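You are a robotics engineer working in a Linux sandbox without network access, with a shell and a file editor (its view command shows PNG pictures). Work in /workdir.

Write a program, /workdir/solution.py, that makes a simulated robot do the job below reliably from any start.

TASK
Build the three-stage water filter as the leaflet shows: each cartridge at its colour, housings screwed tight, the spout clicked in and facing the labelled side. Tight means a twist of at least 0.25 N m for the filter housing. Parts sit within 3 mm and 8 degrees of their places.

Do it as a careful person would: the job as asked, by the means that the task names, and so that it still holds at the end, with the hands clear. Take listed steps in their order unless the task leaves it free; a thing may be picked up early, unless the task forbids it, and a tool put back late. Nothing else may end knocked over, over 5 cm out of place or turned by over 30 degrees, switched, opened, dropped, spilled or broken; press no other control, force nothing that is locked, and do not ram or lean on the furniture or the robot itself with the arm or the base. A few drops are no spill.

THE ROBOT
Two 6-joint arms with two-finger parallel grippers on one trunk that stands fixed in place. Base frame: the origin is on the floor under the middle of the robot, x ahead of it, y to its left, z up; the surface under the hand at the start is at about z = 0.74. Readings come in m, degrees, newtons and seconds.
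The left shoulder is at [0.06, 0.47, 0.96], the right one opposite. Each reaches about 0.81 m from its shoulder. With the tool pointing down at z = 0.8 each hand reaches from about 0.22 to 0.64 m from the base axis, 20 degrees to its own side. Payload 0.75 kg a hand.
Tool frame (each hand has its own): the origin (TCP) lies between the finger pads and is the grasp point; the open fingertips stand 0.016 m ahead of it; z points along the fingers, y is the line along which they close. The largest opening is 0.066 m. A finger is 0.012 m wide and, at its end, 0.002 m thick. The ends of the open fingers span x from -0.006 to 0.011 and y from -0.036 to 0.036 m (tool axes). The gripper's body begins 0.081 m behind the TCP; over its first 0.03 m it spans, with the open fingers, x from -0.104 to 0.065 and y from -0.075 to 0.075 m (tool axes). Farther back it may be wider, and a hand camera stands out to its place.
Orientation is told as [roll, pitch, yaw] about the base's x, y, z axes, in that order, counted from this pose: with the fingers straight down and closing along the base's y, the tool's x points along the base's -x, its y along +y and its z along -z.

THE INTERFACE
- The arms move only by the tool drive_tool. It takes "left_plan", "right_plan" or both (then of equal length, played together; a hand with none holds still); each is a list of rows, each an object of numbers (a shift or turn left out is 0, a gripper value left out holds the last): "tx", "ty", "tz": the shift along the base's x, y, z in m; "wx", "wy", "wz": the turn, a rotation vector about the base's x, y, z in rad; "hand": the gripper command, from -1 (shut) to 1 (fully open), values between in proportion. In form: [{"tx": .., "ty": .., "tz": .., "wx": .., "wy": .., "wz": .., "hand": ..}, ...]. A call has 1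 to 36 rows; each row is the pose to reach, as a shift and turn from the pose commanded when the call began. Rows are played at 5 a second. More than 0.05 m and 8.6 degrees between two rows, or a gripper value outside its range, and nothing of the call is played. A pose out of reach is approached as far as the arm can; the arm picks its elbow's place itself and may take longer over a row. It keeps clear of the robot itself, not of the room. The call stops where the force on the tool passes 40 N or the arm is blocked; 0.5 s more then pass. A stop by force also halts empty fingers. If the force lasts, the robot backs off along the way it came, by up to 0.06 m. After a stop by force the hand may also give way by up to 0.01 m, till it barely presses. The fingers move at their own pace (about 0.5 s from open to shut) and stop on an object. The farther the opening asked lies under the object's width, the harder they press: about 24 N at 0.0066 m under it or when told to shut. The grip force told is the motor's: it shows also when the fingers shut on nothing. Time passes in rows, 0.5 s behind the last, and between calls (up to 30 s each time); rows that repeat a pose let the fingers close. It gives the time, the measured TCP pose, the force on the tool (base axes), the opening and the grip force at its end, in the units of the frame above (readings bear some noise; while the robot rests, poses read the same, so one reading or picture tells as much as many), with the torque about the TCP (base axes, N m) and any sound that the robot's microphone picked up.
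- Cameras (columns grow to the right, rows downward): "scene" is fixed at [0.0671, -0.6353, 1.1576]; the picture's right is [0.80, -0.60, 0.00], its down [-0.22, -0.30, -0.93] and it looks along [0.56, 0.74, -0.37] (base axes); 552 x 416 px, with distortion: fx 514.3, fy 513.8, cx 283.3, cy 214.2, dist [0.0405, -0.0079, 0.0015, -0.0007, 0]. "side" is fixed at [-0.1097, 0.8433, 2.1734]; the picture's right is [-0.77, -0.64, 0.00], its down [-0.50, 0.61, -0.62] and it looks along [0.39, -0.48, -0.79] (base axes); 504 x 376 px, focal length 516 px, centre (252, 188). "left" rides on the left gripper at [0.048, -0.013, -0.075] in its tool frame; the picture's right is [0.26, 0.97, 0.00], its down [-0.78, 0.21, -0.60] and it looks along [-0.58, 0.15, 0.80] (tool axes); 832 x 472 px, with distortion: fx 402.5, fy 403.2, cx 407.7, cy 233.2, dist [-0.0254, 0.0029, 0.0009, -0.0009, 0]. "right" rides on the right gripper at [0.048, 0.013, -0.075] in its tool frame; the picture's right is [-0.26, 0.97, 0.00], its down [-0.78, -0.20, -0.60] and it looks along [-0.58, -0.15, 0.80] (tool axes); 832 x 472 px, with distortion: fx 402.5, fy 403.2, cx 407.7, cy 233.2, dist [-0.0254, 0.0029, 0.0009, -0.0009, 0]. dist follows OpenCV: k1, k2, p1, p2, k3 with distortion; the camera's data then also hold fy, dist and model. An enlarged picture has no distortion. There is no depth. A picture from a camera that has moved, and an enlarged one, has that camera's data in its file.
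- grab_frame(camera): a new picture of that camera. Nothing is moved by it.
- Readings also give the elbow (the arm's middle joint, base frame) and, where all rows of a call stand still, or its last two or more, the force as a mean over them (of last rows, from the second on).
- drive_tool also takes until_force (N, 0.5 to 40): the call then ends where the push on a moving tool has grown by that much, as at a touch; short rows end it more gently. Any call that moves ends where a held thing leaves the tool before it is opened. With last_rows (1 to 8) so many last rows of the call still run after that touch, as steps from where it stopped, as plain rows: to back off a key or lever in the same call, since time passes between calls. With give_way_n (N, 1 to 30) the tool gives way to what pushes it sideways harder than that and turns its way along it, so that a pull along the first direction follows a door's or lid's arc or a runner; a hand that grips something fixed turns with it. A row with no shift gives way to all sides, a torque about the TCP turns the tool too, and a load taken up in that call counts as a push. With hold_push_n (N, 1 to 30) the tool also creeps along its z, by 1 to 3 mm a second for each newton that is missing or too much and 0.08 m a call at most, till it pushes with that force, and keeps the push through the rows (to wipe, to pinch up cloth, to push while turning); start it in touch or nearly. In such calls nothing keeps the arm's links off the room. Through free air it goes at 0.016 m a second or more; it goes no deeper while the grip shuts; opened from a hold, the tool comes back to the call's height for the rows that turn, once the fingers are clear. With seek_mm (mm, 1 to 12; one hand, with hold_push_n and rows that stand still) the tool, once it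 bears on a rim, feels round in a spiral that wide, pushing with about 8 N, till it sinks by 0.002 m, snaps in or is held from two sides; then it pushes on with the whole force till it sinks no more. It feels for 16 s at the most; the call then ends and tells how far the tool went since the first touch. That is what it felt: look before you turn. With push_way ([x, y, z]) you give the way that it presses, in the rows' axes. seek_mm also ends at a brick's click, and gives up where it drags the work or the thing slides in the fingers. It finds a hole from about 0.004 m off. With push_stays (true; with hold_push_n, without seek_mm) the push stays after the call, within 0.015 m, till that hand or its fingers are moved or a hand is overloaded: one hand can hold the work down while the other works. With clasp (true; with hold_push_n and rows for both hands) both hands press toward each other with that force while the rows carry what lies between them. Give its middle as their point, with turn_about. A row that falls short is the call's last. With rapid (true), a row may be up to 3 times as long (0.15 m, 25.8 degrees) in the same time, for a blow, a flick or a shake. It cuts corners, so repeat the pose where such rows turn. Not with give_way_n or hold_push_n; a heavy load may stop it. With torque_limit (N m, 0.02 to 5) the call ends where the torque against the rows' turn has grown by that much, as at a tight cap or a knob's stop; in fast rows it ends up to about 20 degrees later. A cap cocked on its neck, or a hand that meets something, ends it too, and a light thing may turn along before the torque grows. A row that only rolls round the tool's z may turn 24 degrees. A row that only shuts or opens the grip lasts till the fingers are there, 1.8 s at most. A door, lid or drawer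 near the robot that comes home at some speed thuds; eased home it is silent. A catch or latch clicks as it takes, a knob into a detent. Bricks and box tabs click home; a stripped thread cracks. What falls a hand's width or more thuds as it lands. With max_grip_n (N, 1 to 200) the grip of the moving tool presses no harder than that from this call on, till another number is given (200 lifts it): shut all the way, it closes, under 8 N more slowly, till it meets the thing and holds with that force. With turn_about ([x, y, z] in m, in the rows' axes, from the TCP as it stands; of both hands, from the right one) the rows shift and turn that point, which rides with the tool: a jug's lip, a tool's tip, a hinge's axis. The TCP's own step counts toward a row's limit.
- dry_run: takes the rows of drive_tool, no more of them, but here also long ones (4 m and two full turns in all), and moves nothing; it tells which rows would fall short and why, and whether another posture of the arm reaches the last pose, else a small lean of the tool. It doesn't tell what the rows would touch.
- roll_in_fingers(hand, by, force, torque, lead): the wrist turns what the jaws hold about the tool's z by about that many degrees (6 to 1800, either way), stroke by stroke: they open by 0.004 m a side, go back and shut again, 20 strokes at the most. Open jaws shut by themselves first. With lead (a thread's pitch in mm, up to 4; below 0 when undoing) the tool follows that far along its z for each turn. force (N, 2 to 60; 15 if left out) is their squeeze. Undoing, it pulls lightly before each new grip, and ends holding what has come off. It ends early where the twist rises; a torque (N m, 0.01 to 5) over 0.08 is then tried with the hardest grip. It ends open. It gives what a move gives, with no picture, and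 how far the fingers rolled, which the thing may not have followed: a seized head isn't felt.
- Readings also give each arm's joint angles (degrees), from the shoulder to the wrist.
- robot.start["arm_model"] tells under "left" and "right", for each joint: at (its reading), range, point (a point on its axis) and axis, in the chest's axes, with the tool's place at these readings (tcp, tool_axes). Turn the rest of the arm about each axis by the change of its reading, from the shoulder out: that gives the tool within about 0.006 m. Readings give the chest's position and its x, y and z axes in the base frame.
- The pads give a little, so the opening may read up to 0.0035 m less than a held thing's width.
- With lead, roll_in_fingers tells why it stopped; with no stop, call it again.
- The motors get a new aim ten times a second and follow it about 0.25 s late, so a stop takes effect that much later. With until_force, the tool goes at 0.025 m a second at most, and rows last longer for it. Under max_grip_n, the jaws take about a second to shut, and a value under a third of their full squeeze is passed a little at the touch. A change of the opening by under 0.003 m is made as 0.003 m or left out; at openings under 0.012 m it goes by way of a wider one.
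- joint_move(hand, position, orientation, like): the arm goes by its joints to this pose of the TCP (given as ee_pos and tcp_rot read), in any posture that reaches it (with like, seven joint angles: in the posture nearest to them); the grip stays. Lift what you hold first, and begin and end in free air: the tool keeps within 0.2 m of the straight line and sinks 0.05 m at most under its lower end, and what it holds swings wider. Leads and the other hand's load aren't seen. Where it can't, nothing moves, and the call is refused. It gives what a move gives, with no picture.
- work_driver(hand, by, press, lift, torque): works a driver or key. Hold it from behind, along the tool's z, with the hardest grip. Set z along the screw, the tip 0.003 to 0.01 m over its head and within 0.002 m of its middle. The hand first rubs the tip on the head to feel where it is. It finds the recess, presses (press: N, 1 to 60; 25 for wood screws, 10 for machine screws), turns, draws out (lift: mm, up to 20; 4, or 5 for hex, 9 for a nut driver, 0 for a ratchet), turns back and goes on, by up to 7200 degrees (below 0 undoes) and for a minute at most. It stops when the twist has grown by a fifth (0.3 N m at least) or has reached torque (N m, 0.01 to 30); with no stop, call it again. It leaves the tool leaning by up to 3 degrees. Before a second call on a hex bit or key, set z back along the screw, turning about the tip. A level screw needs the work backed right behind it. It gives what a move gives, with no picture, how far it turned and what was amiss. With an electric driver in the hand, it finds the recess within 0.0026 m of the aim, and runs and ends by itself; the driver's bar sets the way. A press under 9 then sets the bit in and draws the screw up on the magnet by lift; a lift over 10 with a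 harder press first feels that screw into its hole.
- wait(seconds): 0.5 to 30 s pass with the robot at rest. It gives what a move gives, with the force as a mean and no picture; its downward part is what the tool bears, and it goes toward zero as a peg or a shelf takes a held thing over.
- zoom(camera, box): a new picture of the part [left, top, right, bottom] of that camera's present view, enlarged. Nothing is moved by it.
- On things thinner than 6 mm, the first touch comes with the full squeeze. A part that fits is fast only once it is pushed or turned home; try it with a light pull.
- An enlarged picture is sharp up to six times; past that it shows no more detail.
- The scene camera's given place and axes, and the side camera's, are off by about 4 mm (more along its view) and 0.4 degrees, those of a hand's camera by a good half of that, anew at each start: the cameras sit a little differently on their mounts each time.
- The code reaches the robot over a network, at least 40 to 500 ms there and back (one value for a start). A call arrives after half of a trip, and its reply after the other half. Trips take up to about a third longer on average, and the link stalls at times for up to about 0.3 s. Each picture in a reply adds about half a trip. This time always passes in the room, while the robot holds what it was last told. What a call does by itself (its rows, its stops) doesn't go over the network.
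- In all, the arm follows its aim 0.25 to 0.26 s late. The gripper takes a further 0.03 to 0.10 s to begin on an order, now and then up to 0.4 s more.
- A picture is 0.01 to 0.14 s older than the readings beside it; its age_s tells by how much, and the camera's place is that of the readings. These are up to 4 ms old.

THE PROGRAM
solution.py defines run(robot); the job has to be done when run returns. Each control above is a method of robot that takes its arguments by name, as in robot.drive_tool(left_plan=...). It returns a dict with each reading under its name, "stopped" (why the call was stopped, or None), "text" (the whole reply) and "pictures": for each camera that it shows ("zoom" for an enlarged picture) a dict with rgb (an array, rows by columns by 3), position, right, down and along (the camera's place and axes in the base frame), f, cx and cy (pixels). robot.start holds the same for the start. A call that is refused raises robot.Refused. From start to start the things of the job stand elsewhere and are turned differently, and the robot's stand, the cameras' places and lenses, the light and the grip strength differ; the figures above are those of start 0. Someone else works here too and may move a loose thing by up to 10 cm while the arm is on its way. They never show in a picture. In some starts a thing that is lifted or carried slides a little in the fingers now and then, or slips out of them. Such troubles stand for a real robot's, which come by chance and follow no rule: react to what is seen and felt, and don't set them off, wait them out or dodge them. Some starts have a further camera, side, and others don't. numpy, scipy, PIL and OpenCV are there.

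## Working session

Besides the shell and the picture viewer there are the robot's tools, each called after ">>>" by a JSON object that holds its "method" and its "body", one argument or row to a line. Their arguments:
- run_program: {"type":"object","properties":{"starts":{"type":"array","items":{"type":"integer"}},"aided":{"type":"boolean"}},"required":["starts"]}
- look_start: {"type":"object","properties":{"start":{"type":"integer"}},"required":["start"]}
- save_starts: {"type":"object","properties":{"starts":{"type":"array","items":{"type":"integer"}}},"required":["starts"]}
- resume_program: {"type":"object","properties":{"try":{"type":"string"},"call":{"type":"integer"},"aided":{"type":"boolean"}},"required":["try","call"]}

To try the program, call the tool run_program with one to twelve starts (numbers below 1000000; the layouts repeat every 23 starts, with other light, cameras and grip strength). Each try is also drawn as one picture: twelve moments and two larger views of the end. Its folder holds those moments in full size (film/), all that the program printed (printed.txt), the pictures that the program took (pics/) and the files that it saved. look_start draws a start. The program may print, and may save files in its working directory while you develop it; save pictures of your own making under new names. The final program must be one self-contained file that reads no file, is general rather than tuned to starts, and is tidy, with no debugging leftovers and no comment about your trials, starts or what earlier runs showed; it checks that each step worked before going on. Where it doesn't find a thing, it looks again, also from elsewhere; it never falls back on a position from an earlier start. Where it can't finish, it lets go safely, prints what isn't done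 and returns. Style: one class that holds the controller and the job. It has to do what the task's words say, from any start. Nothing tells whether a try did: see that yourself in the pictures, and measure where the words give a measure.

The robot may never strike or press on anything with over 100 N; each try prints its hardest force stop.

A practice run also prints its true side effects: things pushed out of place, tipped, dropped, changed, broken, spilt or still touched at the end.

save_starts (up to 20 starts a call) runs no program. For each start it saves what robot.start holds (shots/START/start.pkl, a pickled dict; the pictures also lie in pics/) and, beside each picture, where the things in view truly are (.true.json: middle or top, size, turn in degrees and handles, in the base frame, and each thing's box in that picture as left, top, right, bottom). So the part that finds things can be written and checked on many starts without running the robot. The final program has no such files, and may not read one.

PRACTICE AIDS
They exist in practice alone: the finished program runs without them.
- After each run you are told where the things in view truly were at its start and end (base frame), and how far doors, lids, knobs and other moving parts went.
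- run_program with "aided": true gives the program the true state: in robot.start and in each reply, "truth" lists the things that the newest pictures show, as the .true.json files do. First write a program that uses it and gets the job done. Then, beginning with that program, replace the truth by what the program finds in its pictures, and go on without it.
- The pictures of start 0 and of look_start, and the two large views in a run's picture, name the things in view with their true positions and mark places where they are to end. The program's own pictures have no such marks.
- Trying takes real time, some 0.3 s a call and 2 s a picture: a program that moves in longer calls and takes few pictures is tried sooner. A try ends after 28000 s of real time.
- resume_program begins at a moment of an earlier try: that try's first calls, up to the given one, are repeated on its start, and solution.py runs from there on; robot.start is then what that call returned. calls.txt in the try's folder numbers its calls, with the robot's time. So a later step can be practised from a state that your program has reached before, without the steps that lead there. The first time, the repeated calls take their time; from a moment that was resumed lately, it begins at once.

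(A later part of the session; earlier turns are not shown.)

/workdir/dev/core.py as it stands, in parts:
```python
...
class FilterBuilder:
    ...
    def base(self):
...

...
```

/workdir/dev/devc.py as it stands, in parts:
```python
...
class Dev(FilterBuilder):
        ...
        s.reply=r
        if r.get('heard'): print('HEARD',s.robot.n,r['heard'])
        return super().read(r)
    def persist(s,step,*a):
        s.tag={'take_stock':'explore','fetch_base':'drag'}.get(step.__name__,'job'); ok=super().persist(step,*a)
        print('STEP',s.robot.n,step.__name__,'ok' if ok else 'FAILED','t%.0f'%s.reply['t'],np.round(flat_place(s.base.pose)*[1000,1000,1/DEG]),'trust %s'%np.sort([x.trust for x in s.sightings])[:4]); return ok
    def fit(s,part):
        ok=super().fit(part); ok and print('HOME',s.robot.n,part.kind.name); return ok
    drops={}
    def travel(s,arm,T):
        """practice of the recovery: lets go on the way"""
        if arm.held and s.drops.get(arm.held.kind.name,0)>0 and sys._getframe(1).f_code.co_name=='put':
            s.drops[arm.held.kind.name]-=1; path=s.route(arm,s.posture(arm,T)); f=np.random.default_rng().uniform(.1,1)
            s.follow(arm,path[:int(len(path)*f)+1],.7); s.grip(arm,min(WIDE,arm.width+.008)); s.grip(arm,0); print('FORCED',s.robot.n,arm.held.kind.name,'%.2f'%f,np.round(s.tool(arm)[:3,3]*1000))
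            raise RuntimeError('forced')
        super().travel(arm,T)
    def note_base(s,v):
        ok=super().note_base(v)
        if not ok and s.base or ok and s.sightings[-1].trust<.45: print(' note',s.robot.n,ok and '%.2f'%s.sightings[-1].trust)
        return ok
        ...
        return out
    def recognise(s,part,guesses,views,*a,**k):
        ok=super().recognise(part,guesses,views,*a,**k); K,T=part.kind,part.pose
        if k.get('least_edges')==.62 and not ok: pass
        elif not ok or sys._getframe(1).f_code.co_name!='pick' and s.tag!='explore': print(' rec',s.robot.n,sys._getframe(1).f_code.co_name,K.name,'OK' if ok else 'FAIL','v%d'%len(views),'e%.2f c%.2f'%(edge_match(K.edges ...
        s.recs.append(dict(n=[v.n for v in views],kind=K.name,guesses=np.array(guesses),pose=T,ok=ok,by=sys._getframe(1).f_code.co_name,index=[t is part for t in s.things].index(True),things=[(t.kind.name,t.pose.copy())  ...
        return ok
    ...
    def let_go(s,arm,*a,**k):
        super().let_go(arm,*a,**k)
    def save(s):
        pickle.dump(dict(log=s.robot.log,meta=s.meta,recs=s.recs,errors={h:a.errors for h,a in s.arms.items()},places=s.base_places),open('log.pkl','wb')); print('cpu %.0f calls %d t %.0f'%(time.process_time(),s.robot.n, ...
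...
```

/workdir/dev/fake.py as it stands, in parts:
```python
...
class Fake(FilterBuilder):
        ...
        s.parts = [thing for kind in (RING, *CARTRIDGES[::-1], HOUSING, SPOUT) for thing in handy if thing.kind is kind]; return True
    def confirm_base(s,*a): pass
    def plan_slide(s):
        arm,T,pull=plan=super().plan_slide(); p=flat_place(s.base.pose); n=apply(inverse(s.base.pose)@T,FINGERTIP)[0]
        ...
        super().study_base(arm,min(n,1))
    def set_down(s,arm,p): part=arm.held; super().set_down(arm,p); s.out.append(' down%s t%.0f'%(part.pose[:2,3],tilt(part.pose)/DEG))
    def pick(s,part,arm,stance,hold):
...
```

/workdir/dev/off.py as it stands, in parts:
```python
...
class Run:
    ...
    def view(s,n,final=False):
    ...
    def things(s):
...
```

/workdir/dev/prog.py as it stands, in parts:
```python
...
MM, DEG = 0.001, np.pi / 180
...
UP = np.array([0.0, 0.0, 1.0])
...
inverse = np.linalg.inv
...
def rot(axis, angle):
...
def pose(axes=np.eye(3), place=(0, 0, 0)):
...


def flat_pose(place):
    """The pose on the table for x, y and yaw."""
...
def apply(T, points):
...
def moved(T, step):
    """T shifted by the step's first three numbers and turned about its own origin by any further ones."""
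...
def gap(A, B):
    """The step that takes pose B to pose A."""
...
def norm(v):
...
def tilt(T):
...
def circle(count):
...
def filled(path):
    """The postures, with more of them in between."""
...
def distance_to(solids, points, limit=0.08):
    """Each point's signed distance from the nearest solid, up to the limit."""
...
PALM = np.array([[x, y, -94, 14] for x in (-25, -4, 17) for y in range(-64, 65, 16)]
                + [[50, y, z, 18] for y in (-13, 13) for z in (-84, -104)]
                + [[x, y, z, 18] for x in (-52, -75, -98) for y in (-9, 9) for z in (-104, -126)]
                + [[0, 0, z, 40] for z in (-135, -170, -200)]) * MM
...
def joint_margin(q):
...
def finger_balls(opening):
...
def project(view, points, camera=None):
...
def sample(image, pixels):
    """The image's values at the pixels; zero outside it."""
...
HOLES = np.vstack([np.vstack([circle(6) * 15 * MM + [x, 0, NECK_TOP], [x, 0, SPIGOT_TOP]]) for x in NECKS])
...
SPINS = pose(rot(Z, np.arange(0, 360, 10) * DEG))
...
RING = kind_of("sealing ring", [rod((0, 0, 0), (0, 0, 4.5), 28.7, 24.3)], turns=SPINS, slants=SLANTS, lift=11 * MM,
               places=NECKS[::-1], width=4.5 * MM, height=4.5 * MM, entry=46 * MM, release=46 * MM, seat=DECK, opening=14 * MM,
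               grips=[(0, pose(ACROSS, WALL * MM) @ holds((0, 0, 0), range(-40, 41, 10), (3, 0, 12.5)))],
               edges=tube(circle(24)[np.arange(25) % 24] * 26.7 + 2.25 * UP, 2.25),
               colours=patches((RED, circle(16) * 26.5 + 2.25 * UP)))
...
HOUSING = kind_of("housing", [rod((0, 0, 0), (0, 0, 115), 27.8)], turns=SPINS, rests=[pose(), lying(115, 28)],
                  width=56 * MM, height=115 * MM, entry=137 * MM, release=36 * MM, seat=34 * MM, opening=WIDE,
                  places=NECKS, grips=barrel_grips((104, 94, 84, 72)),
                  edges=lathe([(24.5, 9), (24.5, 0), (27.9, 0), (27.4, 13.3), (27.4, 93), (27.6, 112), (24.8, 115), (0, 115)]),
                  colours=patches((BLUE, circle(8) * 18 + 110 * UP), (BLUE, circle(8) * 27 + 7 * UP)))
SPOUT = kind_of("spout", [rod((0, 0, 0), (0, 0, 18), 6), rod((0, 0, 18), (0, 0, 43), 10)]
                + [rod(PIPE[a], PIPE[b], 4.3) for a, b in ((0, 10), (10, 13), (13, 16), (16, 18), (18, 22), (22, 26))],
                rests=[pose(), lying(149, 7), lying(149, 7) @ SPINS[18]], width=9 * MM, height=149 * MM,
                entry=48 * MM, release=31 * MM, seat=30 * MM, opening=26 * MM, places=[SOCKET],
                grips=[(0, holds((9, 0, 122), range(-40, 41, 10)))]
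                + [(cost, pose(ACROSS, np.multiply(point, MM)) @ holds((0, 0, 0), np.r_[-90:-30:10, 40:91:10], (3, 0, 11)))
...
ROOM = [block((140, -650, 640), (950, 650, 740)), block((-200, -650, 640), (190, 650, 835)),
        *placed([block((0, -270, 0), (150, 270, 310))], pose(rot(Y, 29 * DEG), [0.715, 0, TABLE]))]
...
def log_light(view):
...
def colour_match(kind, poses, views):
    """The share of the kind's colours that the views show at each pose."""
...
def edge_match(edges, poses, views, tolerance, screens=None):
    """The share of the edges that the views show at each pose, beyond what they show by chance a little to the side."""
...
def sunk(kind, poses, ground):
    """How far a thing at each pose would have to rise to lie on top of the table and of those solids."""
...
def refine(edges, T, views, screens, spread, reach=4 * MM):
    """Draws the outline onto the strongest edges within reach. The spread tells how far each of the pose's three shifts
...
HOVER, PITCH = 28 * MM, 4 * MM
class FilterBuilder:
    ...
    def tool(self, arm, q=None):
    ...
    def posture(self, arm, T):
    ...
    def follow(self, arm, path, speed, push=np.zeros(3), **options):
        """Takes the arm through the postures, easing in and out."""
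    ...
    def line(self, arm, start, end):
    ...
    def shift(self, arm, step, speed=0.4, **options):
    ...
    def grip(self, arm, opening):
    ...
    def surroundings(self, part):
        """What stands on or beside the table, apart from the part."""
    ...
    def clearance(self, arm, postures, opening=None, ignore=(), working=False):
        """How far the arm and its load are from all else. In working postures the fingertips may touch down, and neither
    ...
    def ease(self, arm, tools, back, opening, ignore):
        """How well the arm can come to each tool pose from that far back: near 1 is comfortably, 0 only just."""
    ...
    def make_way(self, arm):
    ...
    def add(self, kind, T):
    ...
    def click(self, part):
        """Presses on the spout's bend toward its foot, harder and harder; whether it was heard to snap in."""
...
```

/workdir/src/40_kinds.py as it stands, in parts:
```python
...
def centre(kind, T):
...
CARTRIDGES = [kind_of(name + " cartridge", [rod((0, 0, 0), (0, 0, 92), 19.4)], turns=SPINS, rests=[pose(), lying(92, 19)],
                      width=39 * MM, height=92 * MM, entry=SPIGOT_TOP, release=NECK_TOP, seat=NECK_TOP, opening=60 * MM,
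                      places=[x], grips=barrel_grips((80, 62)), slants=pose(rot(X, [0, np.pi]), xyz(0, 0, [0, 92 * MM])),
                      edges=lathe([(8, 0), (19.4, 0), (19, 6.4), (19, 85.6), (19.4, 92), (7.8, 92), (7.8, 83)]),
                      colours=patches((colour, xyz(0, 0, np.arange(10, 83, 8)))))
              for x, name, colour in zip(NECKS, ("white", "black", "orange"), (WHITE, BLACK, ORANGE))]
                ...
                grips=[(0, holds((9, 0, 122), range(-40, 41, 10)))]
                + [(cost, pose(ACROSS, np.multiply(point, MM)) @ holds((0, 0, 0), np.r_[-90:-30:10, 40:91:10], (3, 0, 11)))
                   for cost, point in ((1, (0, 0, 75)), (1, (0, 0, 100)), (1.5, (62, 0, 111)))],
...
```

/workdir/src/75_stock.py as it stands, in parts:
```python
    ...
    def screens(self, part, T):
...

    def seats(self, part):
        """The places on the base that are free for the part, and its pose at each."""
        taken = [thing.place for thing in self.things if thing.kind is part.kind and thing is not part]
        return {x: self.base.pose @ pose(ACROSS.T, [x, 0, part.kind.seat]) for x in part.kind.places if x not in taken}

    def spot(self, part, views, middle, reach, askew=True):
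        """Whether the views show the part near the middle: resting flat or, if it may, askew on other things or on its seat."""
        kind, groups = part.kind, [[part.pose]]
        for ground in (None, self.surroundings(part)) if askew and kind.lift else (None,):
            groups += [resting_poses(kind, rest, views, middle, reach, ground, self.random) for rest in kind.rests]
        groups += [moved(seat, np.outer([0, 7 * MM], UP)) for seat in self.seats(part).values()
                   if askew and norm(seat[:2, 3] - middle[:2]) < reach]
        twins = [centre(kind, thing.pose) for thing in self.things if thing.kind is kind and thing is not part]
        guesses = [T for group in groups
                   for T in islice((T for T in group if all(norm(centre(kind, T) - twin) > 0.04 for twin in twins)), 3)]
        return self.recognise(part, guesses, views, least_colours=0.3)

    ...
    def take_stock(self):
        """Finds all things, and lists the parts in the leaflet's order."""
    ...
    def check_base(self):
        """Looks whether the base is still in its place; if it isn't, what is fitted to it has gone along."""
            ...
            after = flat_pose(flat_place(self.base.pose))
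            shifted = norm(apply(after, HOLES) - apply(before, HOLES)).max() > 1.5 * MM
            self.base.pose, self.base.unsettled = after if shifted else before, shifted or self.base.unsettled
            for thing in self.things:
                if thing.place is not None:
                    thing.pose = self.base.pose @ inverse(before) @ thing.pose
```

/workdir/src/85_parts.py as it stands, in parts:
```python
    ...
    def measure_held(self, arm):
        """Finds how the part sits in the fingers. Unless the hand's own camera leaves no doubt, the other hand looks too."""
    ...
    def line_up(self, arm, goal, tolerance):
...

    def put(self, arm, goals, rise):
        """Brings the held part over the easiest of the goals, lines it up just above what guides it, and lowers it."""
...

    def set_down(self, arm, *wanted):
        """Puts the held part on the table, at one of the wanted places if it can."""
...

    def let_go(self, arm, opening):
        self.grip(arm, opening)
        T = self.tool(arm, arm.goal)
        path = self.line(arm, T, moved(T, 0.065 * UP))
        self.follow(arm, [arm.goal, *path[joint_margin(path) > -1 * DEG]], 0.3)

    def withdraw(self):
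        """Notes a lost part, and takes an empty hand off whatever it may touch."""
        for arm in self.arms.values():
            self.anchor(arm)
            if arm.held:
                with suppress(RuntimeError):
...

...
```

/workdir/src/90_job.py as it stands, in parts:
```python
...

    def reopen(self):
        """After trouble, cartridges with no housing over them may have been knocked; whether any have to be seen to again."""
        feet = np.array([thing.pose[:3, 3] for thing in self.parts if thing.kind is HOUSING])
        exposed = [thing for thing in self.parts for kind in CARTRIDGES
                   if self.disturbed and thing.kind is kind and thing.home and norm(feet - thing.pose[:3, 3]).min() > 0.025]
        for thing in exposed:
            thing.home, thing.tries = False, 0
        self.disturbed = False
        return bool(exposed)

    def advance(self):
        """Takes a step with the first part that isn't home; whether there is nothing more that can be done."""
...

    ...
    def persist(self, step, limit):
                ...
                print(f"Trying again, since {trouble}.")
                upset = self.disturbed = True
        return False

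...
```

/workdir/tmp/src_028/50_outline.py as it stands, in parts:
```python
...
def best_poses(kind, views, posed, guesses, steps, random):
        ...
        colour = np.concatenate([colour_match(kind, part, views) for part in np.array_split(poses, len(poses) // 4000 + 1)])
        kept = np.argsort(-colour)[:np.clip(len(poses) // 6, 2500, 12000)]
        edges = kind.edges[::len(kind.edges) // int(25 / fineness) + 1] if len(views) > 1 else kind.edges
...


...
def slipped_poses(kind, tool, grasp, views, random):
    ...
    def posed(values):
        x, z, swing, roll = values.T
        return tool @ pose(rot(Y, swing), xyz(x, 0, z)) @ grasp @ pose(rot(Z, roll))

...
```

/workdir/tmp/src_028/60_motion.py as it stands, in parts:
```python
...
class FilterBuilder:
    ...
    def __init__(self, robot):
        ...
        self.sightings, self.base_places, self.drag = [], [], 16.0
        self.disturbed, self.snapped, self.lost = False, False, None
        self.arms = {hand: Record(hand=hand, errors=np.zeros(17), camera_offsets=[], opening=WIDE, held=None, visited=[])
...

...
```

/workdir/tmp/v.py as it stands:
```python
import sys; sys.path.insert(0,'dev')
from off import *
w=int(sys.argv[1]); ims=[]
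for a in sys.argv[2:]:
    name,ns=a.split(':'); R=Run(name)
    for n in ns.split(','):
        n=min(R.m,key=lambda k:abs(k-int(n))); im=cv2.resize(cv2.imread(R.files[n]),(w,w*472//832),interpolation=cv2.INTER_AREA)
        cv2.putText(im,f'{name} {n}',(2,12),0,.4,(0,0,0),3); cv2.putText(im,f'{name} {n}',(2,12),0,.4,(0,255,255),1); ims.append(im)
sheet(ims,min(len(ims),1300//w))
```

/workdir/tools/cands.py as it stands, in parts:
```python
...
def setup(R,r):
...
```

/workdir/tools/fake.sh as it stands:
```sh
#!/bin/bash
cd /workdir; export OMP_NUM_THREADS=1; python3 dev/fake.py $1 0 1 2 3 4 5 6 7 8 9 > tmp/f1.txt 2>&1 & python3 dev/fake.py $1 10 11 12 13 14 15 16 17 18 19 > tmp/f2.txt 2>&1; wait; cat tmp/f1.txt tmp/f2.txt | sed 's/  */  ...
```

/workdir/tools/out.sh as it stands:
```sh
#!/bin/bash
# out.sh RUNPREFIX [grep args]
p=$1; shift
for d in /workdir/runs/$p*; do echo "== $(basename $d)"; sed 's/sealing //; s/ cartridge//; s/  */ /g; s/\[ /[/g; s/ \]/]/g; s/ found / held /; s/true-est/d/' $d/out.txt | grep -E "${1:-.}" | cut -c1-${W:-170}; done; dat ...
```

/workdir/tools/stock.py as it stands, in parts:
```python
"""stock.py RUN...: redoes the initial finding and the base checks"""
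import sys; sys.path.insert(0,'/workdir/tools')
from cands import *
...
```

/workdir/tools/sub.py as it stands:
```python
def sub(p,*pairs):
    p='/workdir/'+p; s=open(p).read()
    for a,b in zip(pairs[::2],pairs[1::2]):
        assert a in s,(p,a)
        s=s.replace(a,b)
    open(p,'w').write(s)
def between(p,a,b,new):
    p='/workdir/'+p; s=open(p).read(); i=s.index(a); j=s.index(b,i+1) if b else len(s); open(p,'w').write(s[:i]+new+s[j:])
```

```bash
cd /workdir && W=150 tools/out.sh 029_start11 | sed -n '/HOLD [0-9]* spout/,$p' | grep -v ' base' | head -20;  W=150 tools/out.sh 029_start10 | sed -n '/HOLD [0-9]* spout/,$p' | grep -v ' base' | head -8; python3 tools/foot.py 17 029_start13:584 | sed 's/  */ /g' | cut -c1-100; python3 tools/foot.py 8 029_start13:698 029_start13:709 | sed 's/  */ /g' | cut -c1-100
```

```text
HOLD 624 spout right lean 2/0 camz 0.0 z122 q [18. 41. 66. 0. 72. 20.] slant 0
 settle 631 r [0.6 1. 0.4] -> [0.2 0.6 3.2] 6
 rec 646 held spout OK v3 e0.70 c0.54 est [125.2 -27.4 144.2] t1.7 yaw 0.5 d [-0. 1.5 1.8] t1.0
 rec 663 spot spout OK v2 e0.69 c0.79 est [147. -45.8 6.1] t92.3 yaw -83.7 d [-1.2 1.5 1.9] t93.0
Trying again, since the spout doesn't sit right.
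 rec 673 inspect spout OK v2 e0.70 c0.82 est [146.5 -46.1 7.2] t94.1 yaw -83.3 d [-0.7 1.8 0.8] t93.0
HOLD 673 spout right lean 14/80 camz 1.0 z99 q [45. 29. 116. -2. 23. 12.] slant 0
 settle 677 r [-2.5 -0.4 1.2] -> [-0.5 0.4 1.1] 5
 rec 690 held spout OK v3 e0.74 c0.72 est [150.7 -39.7 45.2] t93.5 yaw -82.7 d [-1.5 1.6 2.8] t94.0
 rec 699 inspect spout OK v2 e0.67 c0.80 est [485.3 -144.8 5.9] t92.8 yaw -65.8 d [1.5 4.1 2.1] t93.0
HOLD 699 spout right lean 53/40 camz 0.6 z117 q [-33. 36. 132. 84. 54. -162.] slant 0
 settle 706 r [-3.3 -1.3 1.6] -> [0.3 -1.4 1.6] 5
 rec 721 held spout OK v3 e0.77 c0.58 est [124.8 -28.1 147.7] t1.2 yaw 1.2 d [-1. 1.8 1.3] t1.0
 settle 722 r [-0.8 1.4 -1.1] -> [1. -0.2 -0.9] 4
 rec 735 held spout OK v3 e0.73 c0.65 est [126.1 -27.8 113.4] t1.4 yaw 0.4 d [0.3 0. 0.6] t0.0
 rec 745 spot spout OK v2 e0.63 c0.49 est [129.9 -31.5 103.3] t1.9 yaw 8.8 d [0. 1.9 2.7] t3.0
Trying again, since the spout doesn't sit right.
 rec 755 inspect spout OK v2 e0.69 c0.70 est [130.5 -31.1 104.9] t3.4 yaw 8.9 d [-0.6 1.4 1.1] t3.0
HOLD 755 spout right lean 3/0 camz 0.0 z122 q [49. 28. 83. 0. 67. 11.] slant 0
 settle 758 r [1.2 0.2 0.8] -> [-1.4 -0.1 -0.4] 4
HOLD 529 spout right lean 2/0 camz 0.0 z122 q [9. 41. 65. -1. 70. 9.] slant 0
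 settle 533 r [1.8 -0.1 0.5] -> [1. 0.1 -1.4] 4
 rec 546 held spout OK v3 e0.70 c0.45 est [124.7 -24.8 147.9] t1.7 yaw 1.5 d [0.4 -1.1 1.1] t2.0
 settle 547 r [0.1 2.1 -0.2] -> [-0.7 -0.6 1.5] 5
Trying again, since the spout doesn't go on.
 rec 569 held spout OK v3 e0.58 c0.45 est [123.6 -26.2 147.2] t1.9 yaw -0.5 d [-0.7 -0.1 2.8] t1.0
 rec 579 held spout OK v3 e0.64 c0.55 est [124.2 -29.2 112.] t1.4 yaw -2.1 d [1.8 -0.2 0.] t0.0
 rec 589 spot spout OK v2 e0.45 c0.55 est [124.7 -30.2 102.8] t1.2 yaw -1.4 d [1.7 -1.5 3.2] t3.0
029_start13:584
584 drive [123.2 -1.2 50.9] [ 0. -0.2] w5 [-2. 1. 2.]
585 drive [125.5 -1.6 50.4] [-0.3 -0. ] w5 [-3. 1. 0.]
586 drive [126.7 -1.6 50.6] [-0.4 0.1] w5 [-7. 3. -1.]
587 drive [127.2 -1. 50.7] [-0.5 -0. ] w5 [-3. 1. -3.]
588 drive [126.9 0.5 52.1] [-0.2 -0.1] w5 [-4. 3. -3.]
589 drive [125.7 0.7 53.5] [ 0.1 -0.1] w5 [-5. 2. -3.]
590 drive [121.8 3.1 47.1] [ 1. -0.7] w5 [ 0. -1. 10.]
591 drive [121.2 2.3 47. ] [ 1.1 -0.5] w5 [ 2. -1. 11.]
592 drive [121.5 0.4 46.9] [ 0.7 -0.3] w5 [ 5. -3. 16.]
593 drive [122.4 -0.5 42.4] [0.3 0. ] w4 [ 3. -3. 16.]
594 drive [123.1 0.8 41. ] [ 0. -0.2] w3 [-2. 1. 15.]
595 drive [123.7 1.5 40.8] [-0.1 -0.3] w3 [-1. 0. 16.]
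596 drive [125.9 0.6 39.6] [-0.5 -0.1] w3 [ 3. -3. 14.]
597 drive [120.9 3.3 34.4] [ 0.1 -0.5] w2 [ 0. -0. 19.]
598 drive [130.6 -2.5 34. ] [-0.9 0.2] w2 [-7. 4. 5.]
599 drive [125.2 0.9 33.3] [ 0.2 -0.5] w2 [ 3. -2. 18.]
600 drive [134.2 -4.7 18. ] [-1.8 0.7] w26 [-1. -0. 3.]
601 drive [134.9 -5.8 83.6] [-1.8 0.9] w26 [-1. 0. -5.]
 then [604, 606] [125.2 0.9 33.3] [ 0.2 -0.5]
029_start13:698
698 drive [125.7 2.4 53.8] [ 0.1 -0.2] w8 [2. 0. 3.]
699 drive [125.6 1.4 52.5] [ 0.1 -0.1] w8 [1. 2. 2.]
700 drive [125.8 -0.1 51.5] [0.1 0.1] w8 [-0. 1. 4.]
701 drive [126.5 0.3 38.7] [0.2 0. ] w8 [ 1. -1. 5.]
702 drive [126.5 0.3 38.5] [0.2 0. ] w8 [ 2. -2. 4.]
704 drive [126.6 0.4 38.3] [ 0.1 -0. ] w8 [ 0. -1. 3.]
706 drive [126.6 0.5 38.4] [ 0.2 -0.1] w8 [1. 1. 3.]
 then [703, 705, 707] [125.6 -1.7 38. ] [1.4 0.8]
029_start13:709
709 drive [127. -0.7 36.4] [-0.3 0. ] w8 [ 2. -1. -6.]
710 drive [125.7 -0.3 39.6] [0.1 0.2] w8 [ 2. -1. -6.]
711 drive [123.8 0.4 32.3] [0.2 0. ] w8 [ 3. -2. 4.]
712 drive [123.7 0.9 32.4] [0.2 0. ] w26 [ 1. -1. 3.]
713 drive [123.6 1.3 96.5] [ 0.1 -0. ] w26 [-2. 4. -7.]
714 drive [123.6 -17.4 221.7] [-18.1 -53.7] w26 [-0. 1. 4.]
715 drive [123.3 -17.4 221.4] [-18. -53.7] w66 [-1. 1. 3.]
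717 drive [177. -10. 256.2] [31.5 47.5] w66 [-6. 6. 1.]
 then [716, 718] [123.8 0.4 32.3] [0.2 0. ]
```

```bash
cd /workdir && W=130 tools/out.sh 029_start10 | grep -A5 'rec 252'; W=130 tools/out.sh 029_start15 | grep -B3 -A3 'would leave'; W=130 tools/out.sh 029_start11 | grep -B3 -A5 'has slipped';  W=130 tools/out.sh 029_start18 | grep -B3 -A4 'has slipped'; W=130 tools/out.sh 029_start11 | head -8; python3 tmp/v.py 430 029_start11:8,10,12,14,16,6
```

```text
 rec 252 held black FAIL v1 e0.13 c0.69 est [-24.4 0.3 134.7] t0.2 d [0.4 0.2 -37.7] t1.0
 rec 258 held black OK v3 e0.60 c0.91 est [-24.4 -0.1 95.2] t1.1 d [0.4 0.5 -1.2] t1.0
 rec 263 held black OK v1 e0.52 c0.77 est [-23.9 -0.2 97.5] t1.1 d [-0.1 0.7 0.5] t1.0
 rec 273 inspect black OK v2 e0.72 c0.82 est [-25.1 -0.7 90.5] t0.2 d [0.8 0.2 0.5] t0.0
HOME 273 black
 rec 277 inspect white OK v2 e0.78 c0.86 est [-216.6 378.7 49.8] t0.1 d [1.2 0.4 0.2] t0.0
 rec 492 inspect housing OK v2 e0.73 c0.59 est [369.9 -121.1 31.7] t90.3 d [-0.6 -1.2 0.3] t90.0
HOLD 492 housing right lean 0/90 camz -1.0 z72 q [12. 31. 105. -4. 45. 79.] slant 0
 rec 509 held housing OK v3 e0.60 c0.51 est [61.6 -3.3 220.3] t1.3 d [0. 0.1 -0.3] t1.0
Trying again, since a move would leave the arm's reach.
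 rec 517 spot base OK v2 e0.59 c0.68 est [0. 0. 30.5] t0.4 d [-0. -0. -0.5] t0.0
 rec 521 inspect orange OK v2 e0.76 c0.84 est [59.1 0.3 91.] t0.1 d [0.7 1.2 -0.] t0.0
HOME 521 orange
HOLD 521 housing right lean 31/60 camz 0.9 z72 q [40. 50. 73. -21. 81. 143.] slant 0
 rec 537 held housing OK v3 e0.63 c0.61 est [61.4 1.1 219.3] t0.3 d [0.5 0.1 -0.3] t0.0
 rec 547 held housing OK v3 e0.65 c0.57 est [60.5 -0.5 110.4] t0.5 d [-0.1 -0.9 -0.4] t1.0
Trying again, since the housing has slipped in the fingers.
 rec 556 spot base OK v2 e0.58 c0.72 est [0. 0. 30.5] t0.5 d [-0. -0. -0.5] t0.0
 rec 560 inspect orange OK v2 e0.80 c0.85 est [59.5 0.9 90.6] t0.2 d [0.5 -0.9 0.4] t0.0
HOME 560 orange
 rec 568 held housing OK v3 e0.70 c0.60 est [60.4 0.5 222.4] t0.9 d [-0.8 0.8 0.6] t0.0
 rec 577 held housing OK v3 e0.65 c0.52 est [59.3 -0.7 107.7] t0.9 d [0.6 -1.5 -1.7] t1.0
 rec 393 inspect housing OK v2 e0.71 c0.55 est [177.1 397. 61.8] t0.1 d [-0.5 0. -0.8] t0.0
HOLD 393 housing right lean 20/20 camz -0.3 z72 q [17. 52. 57. 0. 53. -2.] slant 0
 rec 408 held housing OK v3 e0.60 c0.57 est [-24. -0.4 219.5] t1.3 d [1.9 0.9 -2.5] t0.0
Trying again, since the housing has slipped in the fingers.
 rec 416 spot base OK v2 e0.57 c0.60 est [0. 0. 30.5] t0.7 d [0. -0. -0.5] t0.0
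 rec 420 inspect orange OK v2 e0.78 c0.78 est [60.4 -0.5 90.8] t0.3 d [0. 1.2 0.2] t0.0
HOME 420 orange
 rec 424 inspect black OK v2 e0.77 c0.83 est [-24.7 -0. 90.3] t0.0 d [0.4 0.9 0.7] t0.0
== 029_start11
 rec 54 spot white FAIL v5 e-0.04 c0.82 est [-186.3 182.2 46.] t0.0 d [3.6 195.6 4.] t0.0
SEARCH 54 white
 rec 66 spot white FAIL v5 e-0.02 c0.86 est [-186.3 182.2 46.] t0.0 d [3.6 195.6 4.] t0.0
STEP 78 take_stock ok t252 [523. 40. -41.] trust [0.77 0.91 0.92 0.94]
SLIDE 78 [523. 40. -41.] l 100@160 l30 drag 16
SLIDE 90 [436. 76. -41.] r 100@-160 l30 drag 19
SLIDE 102 [368. 48. -50.] r 60@-140 l10 drag 27
```

View /workdir/tmp/a.png

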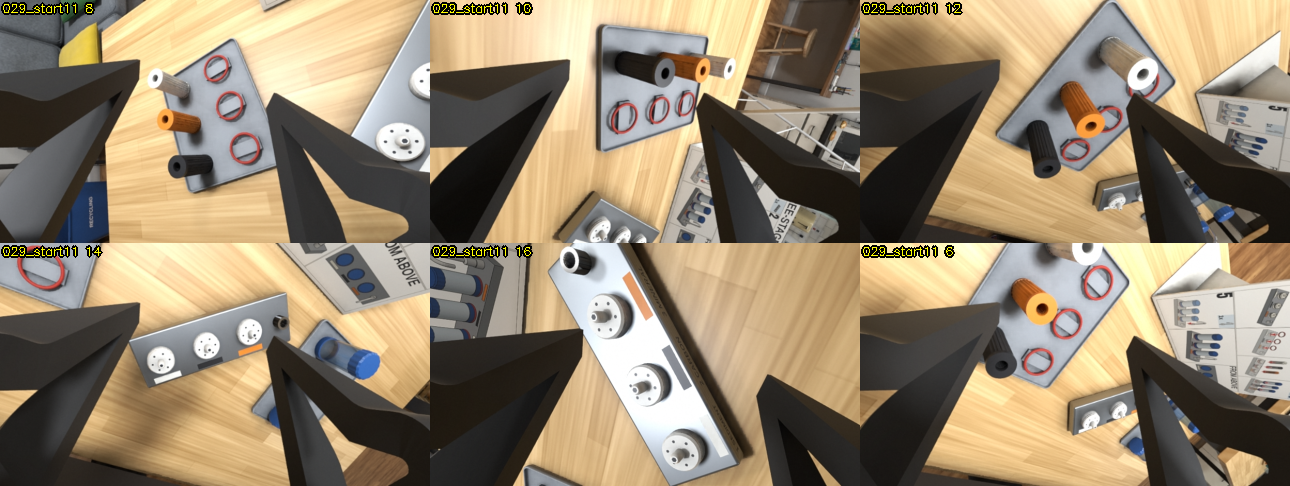

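```bash
cd /workdir && cat > tmp/t.py <<'EOF'
import sys; sys.path.insert(0,'/workdir/tools')
from cands import *
R=Run('029_start11'); r=[r for r in R.recs if r['kind'].startswith('white')][0]
K,V,c,p=setup(R,dict(r,n=[])); V=[R.view(n,True) for n in r['n']]
T=[t.pose for t in R.things() if t.kind is K][0]; T=refine(K.edges,T,V,[],[.01]*3+[.1]*3)
print(colour_match(K,T,V),edge_match(K.edges,T,V,.8*MM),[round(float(colour_match(K,T,[v])),2) for v in V])
for v in V[:4]:
    l=sample(log_light(v),project(v,apply(T,K.colours[:,:3]))); print(l[:,0]-l[:,2])
P=flat_pose(np.random.uniform([.3,.1,0],[.7,.5,0],(3000,3))); print(np.percentile(colour_match(K,P,V),[30,50,65,80,90]))
from foot import qs
for name,n in(('029_start11',547),('029_start18',408),('029_start15',509)):
    R=Run(name); r=[r for r in R.recs if r['n'][-1]<=n][-1]; m=R.m[r['n'][0]]
    K,V,c,p=setup(R,dict(r,n=[],by='')); c.room=ROOM; a=Record(hand='right',errors=m['errors'],width=m['width'],held=p,grasp=m['held'][1]); c.arms={'left':None}
    print(name,np.round(m['q']/DEG),joint_margin(m['q'])/DEG,c.clearance(a,m['q'],a.width,(),True)*1000,[(t.kind.name,round(1000*c.clearance(a,m['q'],a.width,[x for x in c.things if x is not t],True),1)) for t in c.things if c.clearance(a,m['q'],a.width,[x for x in c.things if x is not t],True)<.01])
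EOF
python3 tmp/t.py
```

```text
0.7237600922722031 0.5451902248576983 [0.15, 0.77, 0.31, 0.77, 0.0]
[ 0.    0.    0.    0.    0.    0.05 -0.    0.   -0.    0.03]
[ 0.12  0.17  0.17  0.2   0.17  0.16  0.19  0.19  0.03 -0.  ]
[1.39 1.34 0.9  0.91 0.92 0.63 0.3  0.31 0.31 0.03]
[ 0.31  0.35  0.34  0.37  0.38  0.36  0.38  0.33 -0.   -0.  ]
[0.51 0.7  0.78 0.82 0.86]
029_start11 [ 38.  61.  46.  54. 104.  62.] 5.153716375305474 7.044620141638037 [('orange cartridge', np.float64(7.0))]
029_start18 [61. 30. 66.  0. 65. -1.] 30.25121835351174 40.0 []
029_start15 [  36.   26.  113.  122.   64. -146.] 24.628149074056346 40.0 []
```

```bash
cd /workdir && python3 tools/calls.py 029_start18 408 412 | sed 's/  */ /g' | cut -c1-170; cat > tmp/t.py <<'EOF'
import sys; sys.path.insert(0,'/workdir/tools')
from cands import *
for name,n in(('029_start11',547),('029_start18',408),('029_start15',509)):
    R=Run(name); r=[r for r in R.recs if r['n'][-1]<=n][-1]; print(gap(r['pose'],r['guesses'][0])[3:]/DEG,gap(r['guesses'],r['guesses'][0])[:,5]/DEG)
EOF
python3 tmp/t.py
```

```text
408 drive l 24 [-129.3 204.5 -37.4] {} 1048.8 [ 304.7 479.7 1020. ] w 65.9 0.1 F [6.6, -1.3, 2.6] [-0.05, 0.05, -0.1] [ -0.6 -21.9 119.7 -2. 80.9 -0.9] 
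409 joint l 0 1051.8 [ 304.5 480. 1019.8] w 65.9 0.0 F [0.9, 0.1, 0.0] [-0.03, 0.08, 0.02] [ -0.7 -22. 119.8 -2. 80.9 -0.7] 
410 joint r 0 1052.7 [333.5 21.2 968.8] w 54.6 28.5 F [0.5, 0.8, -0.2] [-0.13, 0.01, -0.03] [60.8 29.7 66.6 0.2 65.2 -1.5] 
411 drive r 22 [ -40.7 -507.6 37.1] {} 1057.7 [ 294.4 -482.9 1017.8] w 54.6 28.9 F [6.2, 1.5, 2.0] [-0.02, -0.1, -0.07] [ -2.5 -21.9 120.2 -0.7 83.3 -0.9] 
412 drive l 36 [ -78.6 -488.5 80.8] {} 1065.8 [ 229.5 -5.6 1095. ] w 65.9 0.2 F [-0.6, 5.6, -0.2] [-0.08, 0.09, 0.12] [ 85.1 1.4 106.9 -79.9 40.6 -133. ] 
[-0.02  0.63 -6.9 ] [  0.     2.26  -6.91 -20.63]
[  -1.14   -0.61 -102.9 ] [   0.   -102.91  -46.76  -28.88]
[ 0.84 -1.   62.29] [ 0.   11.54 54.45 62.3 ]
```

```bash
cd /workdir && cat > tmp/e.py <<'EOF'
import sys; sys.path.insert(0,'/workdir/tools')
from sub import *
sub('src/50_outline.py','@ grasp @ pose(rot(Z, roll))','@ grasp @ pose(rot(Z, roll * (kind.turns is not SPINS)))',
'np.argsort(-colour)[:np.clip(len(poses) // 6, 2500, 12000)]','np.argsort(-colour.clip(0, 0.65))[:np.clip(len(poses) // 6, 8000, 12000)]')
between('src/75_stock.py','    def recognise','    def seats','''    def recognise(self, part, guesses, views, spread=0.01, least_edges=0.38, least_score=0):
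        """Fits the part's outline from each guess, and takes the best pose as the part's if it is good enough."""
        kind, best, others = part.kind, least_score, ROOM[:1] + self.surroundings(part)
        for T in guesses:
            T = refine(kind.edges, T, views, self.screens(part, T), [spread] * 3 + [15 * spread] * 3)
            edges, colours = edge_match(kind.edges, T, views, 0.8 * MM, self.screens(part, T)), colour_match(kind, T, views)
            buried = np.mean(distance_to(others, apply(T, kind.marks)) < -6 * MM)
            score = edges + 0.6 * colours - 0.1 * np.sin(tilt(T)) - buried
            if edges > least_edges and score > best:
                best, part.pose = score, T
        return best > least_score

''')
sub('src/75_stock.py','least_colours=0.3)','least_score=0.68)')
between('src/85_parts.py','    def put(','    def set_down','''    def lower(self, arm, goal, depth, speed, slack, **options):
        """Lowers the held part to the goal, and again if it strays by more than the slack and catches; whether it got down."""
        for again in (True, True, True, False):
            self.shift(arm, -depth * UP, speed, **options)
            miss = gap(self.tool(arm) @ arm.grasp, goal)[:3]
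            if miss[Z] < 4.5 * MM or norm(miss[:2]) < slack or not again:
                return miss[Z] < 5.5 * MM
            self.shift(arm, depth * UP - miss * [0.6, 0.6, 0], 0.1)

    def put(self, arm, goals, rise):
        """Brings the held part over the easiest of the goals, lines it up just above what guides it, and lowers it."""
        part, kind, tools = arm.held, arm.held.kind, goals @ inverse(arm.grasp)
        goal = goals[np.argmax(self.ease(arm, tools, rise * UP, kind.opening, ()) - 0.01 * norm(self.posture(arm, tools) - arm.q))]
        self.make_way(arm)
        self.travel(arm, moved(goal, rise * UP) @ inverse(arm.grasp))
        self.measure_held(arm)
        above = rise - HOVER + 4 * MM
        entered = max(above - 13 * MM, 0)
        near = min(entered, 16 * MM)
        offset = circle(5)[2 * part.tries % 5] * np.clip(part.tries - 2, 0, 3) * 0.5 * MM
        self.line_up(arm, moved(goal, offset + above * UP), 1.6 * MM if kind is HOUSING else 0.9 * MM)
        try:
            if not self.lower(arm, moved(goal, offset + entered * UP), above - entered, 0.1, 0.8 * MM):
                raise RuntimeError(f"the {kind.name} doesn't go on")
            self.shift(arm, (near - entered) * UP, 0.2)
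            self.measure_held(arm)
            if abs(gap(self.tool(arm) @ arm.grasp, moved(goal, near * UP))[:3] * [1, 1, 0.6]).max() > 7 * MM:
                raise RuntimeError(f"the {kind.name} has slipped in the fingers")
            self.line_up(arm, moved(goal, near * UP), 1.5 * MM)
        except RuntimeError:
            self.shift(arm, (rise - gap(self.tool(arm) @ arm.grasp, goal)[Z]) * UP, 0.2)
            raise
        self.lower(arm, goal, near, 0.04, 3 * MM, push=-2 * UP)
        part.pose = moved(goal, (RING.seat - RING.release) * UP) if kind is RING else self.tool(arm) @ arm.grasp
        arm.held = None
        self.let_go(arm, kind.opening)

''')
between('src/85_parts.py','    def let_go(','    def withdraw','''    def let_go(self, arm, opening):
        """Opens the fingers and takes them away upward or, if they would catch on something there, backward."""
        self.grip(arm, opening)
        T, options = self.tool(arm, arm.goal), []
        for way, merit in ((UP, 3 * MM), (-T[:3, Z], 0)):
            path = self.line(arm, T, moved(T, 0.065 * way))
            path = filled([arm.goal, arm.goal, *path[joint_margin(path) > -1 * DEG]])
            options.append((self.clearance(arm, path, opening).clip(None, 1 * MM).min() + merit, path))
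        self.follow(arm, max(options, key=lambda option: option[0])[1], 0.3)

''')
sub('dev/devc.py',"        super().let_go(arm,*a,**k)\n","        T=s.tool(arm,arm.goal); super().let_go(arm,*a,**k); d=gap(s.tool(arm,arm.goal),T)[:3]; norm(d[:2])>.005 and print(' BACK',s.robot.n,np.round(d*1000))\n    def lower(s,arm,*a,**k):\n        n=s.robot.n; r=super().lower(arm,*a,**k); s.robot.n-n>1 and print(' LOWER',n,arm.held.kind.name,s.robot.n-n,r); return r\n")
sub('dev/fake.py',"    def set_down(s,arm,p): part=arm.held; super().set_down(arm,p);","    def let_go(s,arm,*a): T=s.tool(arm,arm.goal); super().let_go(arm,*a); norm(gap(s.tool(arm,arm.goal),T)[:2])>.005 and s.out.append('<')\n    def set_down(s,arm,*p): part=arm.held; super().set_down(arm,*p);")
EOF
python3 tmp/e.py && tools/build.sh && cat > tmp/t.py <<'EOF'
import sys; sys.path[:0]=['/workdir/dev','/workdir/tools']
from devc import *
# clearance of the fingers to the spout going up or back, for each hold
B=np.vstack([PALM,finger_balls(.026)]); out=[]
for h in SPOUT.holds:
    r=[min((distance_to(SPOUT.solids,apply(moved(h,d*w),B[:,:3]))-B[:,3]).min() for d in np.linspace(0,.065,8))*1000 for w in(UP,-h[:3,2])]
    out.append('%.0f/%.0f:%.0f,%.0f'%(180-tilt(h)/DEG,h[2,3]*1000,*r))
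print(*out[::2])
EOF
python3 tmp/t.py
```

```text
40/122:9,9 20/122:9,9 0/122:9,9 20/122:9,9 40/122:9,9 30/122:9,9 10/122:9,9 10/122:9,9 30/122:9,9 90/72:-5,9 70/76:-5,9 50/80:-5,9 40/85:-7,5 60/83:-5,9 80/80:-6,9 90/78:-5,9 70/82:-6,9 50/84:-5,9 40/81:-7,9 60/78:-5,9 80/74:-5,9 90/97:-5,9 70/101:-5,9 50/105:-6,9 40/110:-8,-3 60/108:-6,8 80/105:-5,9 90/103:-5,9 70/107:-6,9 50/109:-7,4 40/106:-7,5 60/103:-5,9 80/99:-4,9 90/108:-5,9 70/112:-5,8 50/116:-5,6 40/121:-8,-6 60/119:-6,5 80/116:-4,8 90/114:-5,8 70/118:-4,8 50/120:-8,-0 40/117:-5,1 60/114:-5,8 80/110:-5,8
```

```bash
cd /workdir && cat > tmp/e.py <<'EOF'
import sys; sys.path.insert(0,'/workdir/tools')
from sub import *
sub('src/40_kinds.py','np.r_[-90:-30:10, 40:91:10]','np.r_[-90:-40:10, 50:91:10]')
sub('src/60_motion.py','self.disturbed, self.snapped, self.lost = False, False, None','self.doubted, self.snapped, self.lost = set(), False, None')
between('src/90_job.py','    def reopen','    def advance','''    def reopen(self):
        """After trouble, fitted parts with no housing over them may have moved; whether any have to be seen to again."""
        feet = np.array([part.pose[:3, 3] for part in self.parts if part.kind is HOUSING])
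        exposed = [part for part in self.parts
                   if part.home and part.kind.name in self.doubted and norm(feet - part.pose[:3, 3]).min() > 0.03]
        for part in exposed:
            part.home, part.tries = False, 0
        self.doubted.clear()
        return bool(exposed)

''')
sub('src/90_job.py','''                upset = self.disturbed = True
''','''                self.doubted.update(kind.name for kind in CARTRIDGES)
                upset = True
''')
between('src/75_stock.py','            shifted = norm(','            for thing in self.things:\n                if thing.place','''            shift = norm(apply(after, HOLES) - apply(before, HOLES)).max()
            self.base.unsettled |= shift > 1.5 * MM
            self.base.pose = after if shift > 1.5 * MM else before
            if shift > 0.01:
                self.doubted.add(RING.name)
''')
between('dev/devc.py','    drops={}','    def note_base','')
EOF
python3 tmp/e.py && tools/build.sh && cat > tools/fakedrop.py <<'EOF'
"""kinematic dry run with one part lying at a random place: fakedrop.py KIND FIRST COUNT"""
import sys; sys.path[:0]=['/workdir/dev','/workdir/tools']
from fake import *
name=sys.argv[1]
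for seed in range(int(sys.argv[2]),int(sys.argv[2])+int(sys.argv[3])):
    c=Fake(seed%20,seed); r=c.random; c.take_stock(); prog.print=lambda m:c.out.append(' !'+m[-24:]) if not c.out or m[-20:] not in c.out[-1] else None
    c.base.pose=flat_pose([[.345,.02,-1.3],[.334,-.047,-1.92],[.36,-.04,-.9],[.3,.014,-1.55]][seed%4])
    same=[p for p in c.parts if name in p.kind.name]; part=same[r.integers(len(same))]; k=[p is part for p in c.parts].index(True)
    for p in c.parts[:k]: p.place,p.pose=next(iter(c.seats(p).items())); p.home=True
    c.parts=c.parts[:k+1]+[p for p in c.parts[k+1:] if p.kind is HOUSING]
    for p in c.parts[k+1:]: p.home=True
    seat=next(iter(c.seats(part).values())); K=part.kind; start=part.pose[:2,3]
    while 1:
        f=r.random(); T=flat_pose([*(start*f+seat[:2,3]*(1-f)+r.normal(size=2)*.06),r.uniform(0,7)])@K.rests[r.integers(len(K.rests)>1,len(K.rests))]
        up=sunk(K,T[None],c.surroundings(part))[0]
        if up<.006 and apply(T,K.marks)[:,0].min()>.19: break
    part.pose=moved(T,max(up,0)*UP); at=np.round(centre(K,part.pose)[:2]*1000); c.persist(c.advance,12)
    print(seed,at,'OK' if part.home else 'FAIL',''.join(c.out)[:130],flush=True)
EOF
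export OMP_NUM_THREADS=1; python3 tools/fakedrop.py spout 1 20 > tmp/h1.txt 2>&1 & python3 tools/fakedrop.py housing 1 20 > tmp/h2.txt 2>&1; wait; cat tmp/h1.txt tmp/h2.txt | sed 's/  */ /g'
```

```text
1 [ 414. -316.] FAIL sLR10/80s80 down[ 0.36 -0.4 ] t90 sLR40/50s84<
2 [522. -94.] FAIL !d leave the arm's reach.
3 [ 432. -244.] FAIL 
4 [ 432. -232.] FAIL 
5 [ 331. -281.] FAIL sLR40/50s84<
6 [ 553. -332.] FAIL sLR0/90s72 down[ 0.39 -0.46] t90 sLR40/50s120<
7 [ 549. -352.] FAIL 
8 [ 457. -139.] FAIL !d leave the arm's reach.
9 [ 393. -322.] FAIL sLR20/70s76<
10 [ 529. -379.] FAIL sLR30/60s119<
11 [ 403. -162.] FAIL 
12 [ 523. -235.] FAIL 
13 [ 411. -377.] FAIL 
14 [ 621. -338.] FAIL 
15 [ 476. -237.] FAIL sLR10/80s74<
16 [ 560. -254.] FAIL 
17 [ 403. -325.] FAIL 
18 [ 493. -344.] FAIL sLR10/80s74 down[ 0.28 -0.42] t90 sLR30/60s119<
19 [ 439. -160.] FAIL sLL40/50s120<
20 [ 520. -159.] FAIL sLR0/90s97 down[ 0.27 -0.34] t90 sLR40/50s120<
1 [ 335. -310.] OK hLR40/50_72
2 [500. -2.] OK hLR20/70^72
3 [ 624. -216.] OK hLR41/50_72
4 [ 447. -208.] OK hLR51/40_72
5 [ 278. -271.] OK hLR40/50_72
6 [572. -87.] OK hLR20/70^72
7 [ 468. -275.] OK hLR40/50_72
8 [ 441. -240.] OK hLR20/70^72
9 [ 402. -227.] OK hLR40/50_72
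10 [ 553. -273.] OK hLR20/70^72
11 [368. 136.] OK hLL22/80^84
12 [ 483. -169.] OK hLR10/80^72
13 [ 457. -159.] OK hLR33/75^80
14 [ 421. -212.] OK hLR20/70^104
15 [ 453. -134.] OK hLR40/50_72
16 [ 488. -261.] OK hLR10/80_104
17 [ 437. -220.] OK hLR30/60^72
18 [ 436. -243.] OK hLR20/70^72
19 [ 373. -229.] OK hLR40/50_72
20 [ 400. -170.] OK hLR10/80^72
```

```bash
cd /workdir && python3 - <<'EOF'
import sys; sys.path.insert(0,'/workdir/tools')
from sub import *
sub('dev/fake.py',"    def confirm_base(s,*a): pass\n","""    def click(s,p): super().click(p); s.snapped=True
    def stopovers(s,p,*a): r=super().stopovers(p,*a); s.out.append(' S%d'%(len(r)/len(p.kind.turns))+''.join('+-'[int(T[2,1]<0)] for T in r[:8] if p.kind is SPOUT)); return r
    def pull_clear(s,p): s.out.append(' pull'+'+-'[int(p.pose[2,1]<0)]); super().pull_clear(p)
""")
EOF
export OMP_NUM_THREADS=1; python3 tools/fakedrop.py spout 1 8 | sed 's/  */ /g' | cut -c1-120
```

```text
1 [ 414. -316.] OK S8--++++++ sLR10/80s80 down[ 0.36 -0.4 ] t90 sLR40/50s84<
2 [522. -94.] FAIL S8-+-++-+- pull+ !d leave the arm's reach. S8++---+-+ pull+ !d leave the arm's reach. S8-------+ pull
3 [ 432. -244.] FAIL S8-++-++-- pull- S8+-++---+ pull- S8-+-+-+++ pull- S8++-+-++- pull- S8--++-++- pull- S8+++--+-+ pul
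4 [ 432. -232.] FAIL S8++++--++ pull- S8++++++-+ pull- S8--+-++++ pull- S8--++++++ pull- S8++++-+++ pull- S8+-++-++- pul
5 [ 331. -281.] OK sLR40/50s84<
6 [ 553. -332.] OK S8--++---- sLR0/90s72 down[ 0.39 -0.46] t90 sLR40/50s120<
7 [ 549. -352.] FAIL S8+--+++++ pull- S8++-+-++- pull- S8+++++++- pull- S8++++-+++ pull- S8++-+++-+ pull- S8+++++-++ pul
8 [ 457. -139.] FAIL S8-+++-++- pull- S8++++++++ pull- S8+++++++- pull- S8++++++++ pull- !d leave the arm's reach. S8--+
```

```bash
cd /workdir && sed 's/c.persist(c.advance,12)/dbg(c,part,seat)/; s/^name=/def dbg(c,part,seat):\n    K=part.kind; a=c.arms["right"]; P=part.pose@K.holds; S=c.stopovers(part,seat[None],.045); I=lambda e:"".join(str(int(x*9.9)) if x>.1 else "." for x in e)\n    print(I(c.ease(a,P,-(K.depths[:,None]+.03)*P[:,:3,2],K.opening,[part])),"reach"); print(I(c.ease(a,P,.04*UP,K.opening,[part])),"lift"); print(I(c.ease(a,S[:,None]@K.holds,HOVER*UP,K.opening,[part]).max(0)),"put"); seed==3 and print(np.round(K.depths*1000).astype(int)[::3])\nname=/' tools/fakedrop.py > tmp/t.py; python3 tmp/t.py spout 2 3
```

```text
.............................................................................. reach
.............................................................................. lift
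..................999998999999998999999999989999999989999999999899999999899999 put
2 [522. -94.] FAIL  S8+-----++
.........................135.......565.......1........21........5899.....69999 reach
.........................135.......565.......1........21........5899.....69999 lift
..................99999.....99998.....99999.....99998.....85........9999...... put
[62 46 34 62 46 34 27 27 27 27 27 27 27 27 28 27 27 27 27 27 27 31 27 27 31 27]
3 [ 432. -244.] FAIL  S8-+-+++-+
........................31........31........5889......7889......8889......7789 reach
.......................431.......531........7889......8889.....18889.....37789 lift
..................99999.....99998.....99999.....99998.....99999.....99998..... put
4 [ 432. -232.] FAIL  S8-++-++-+
```

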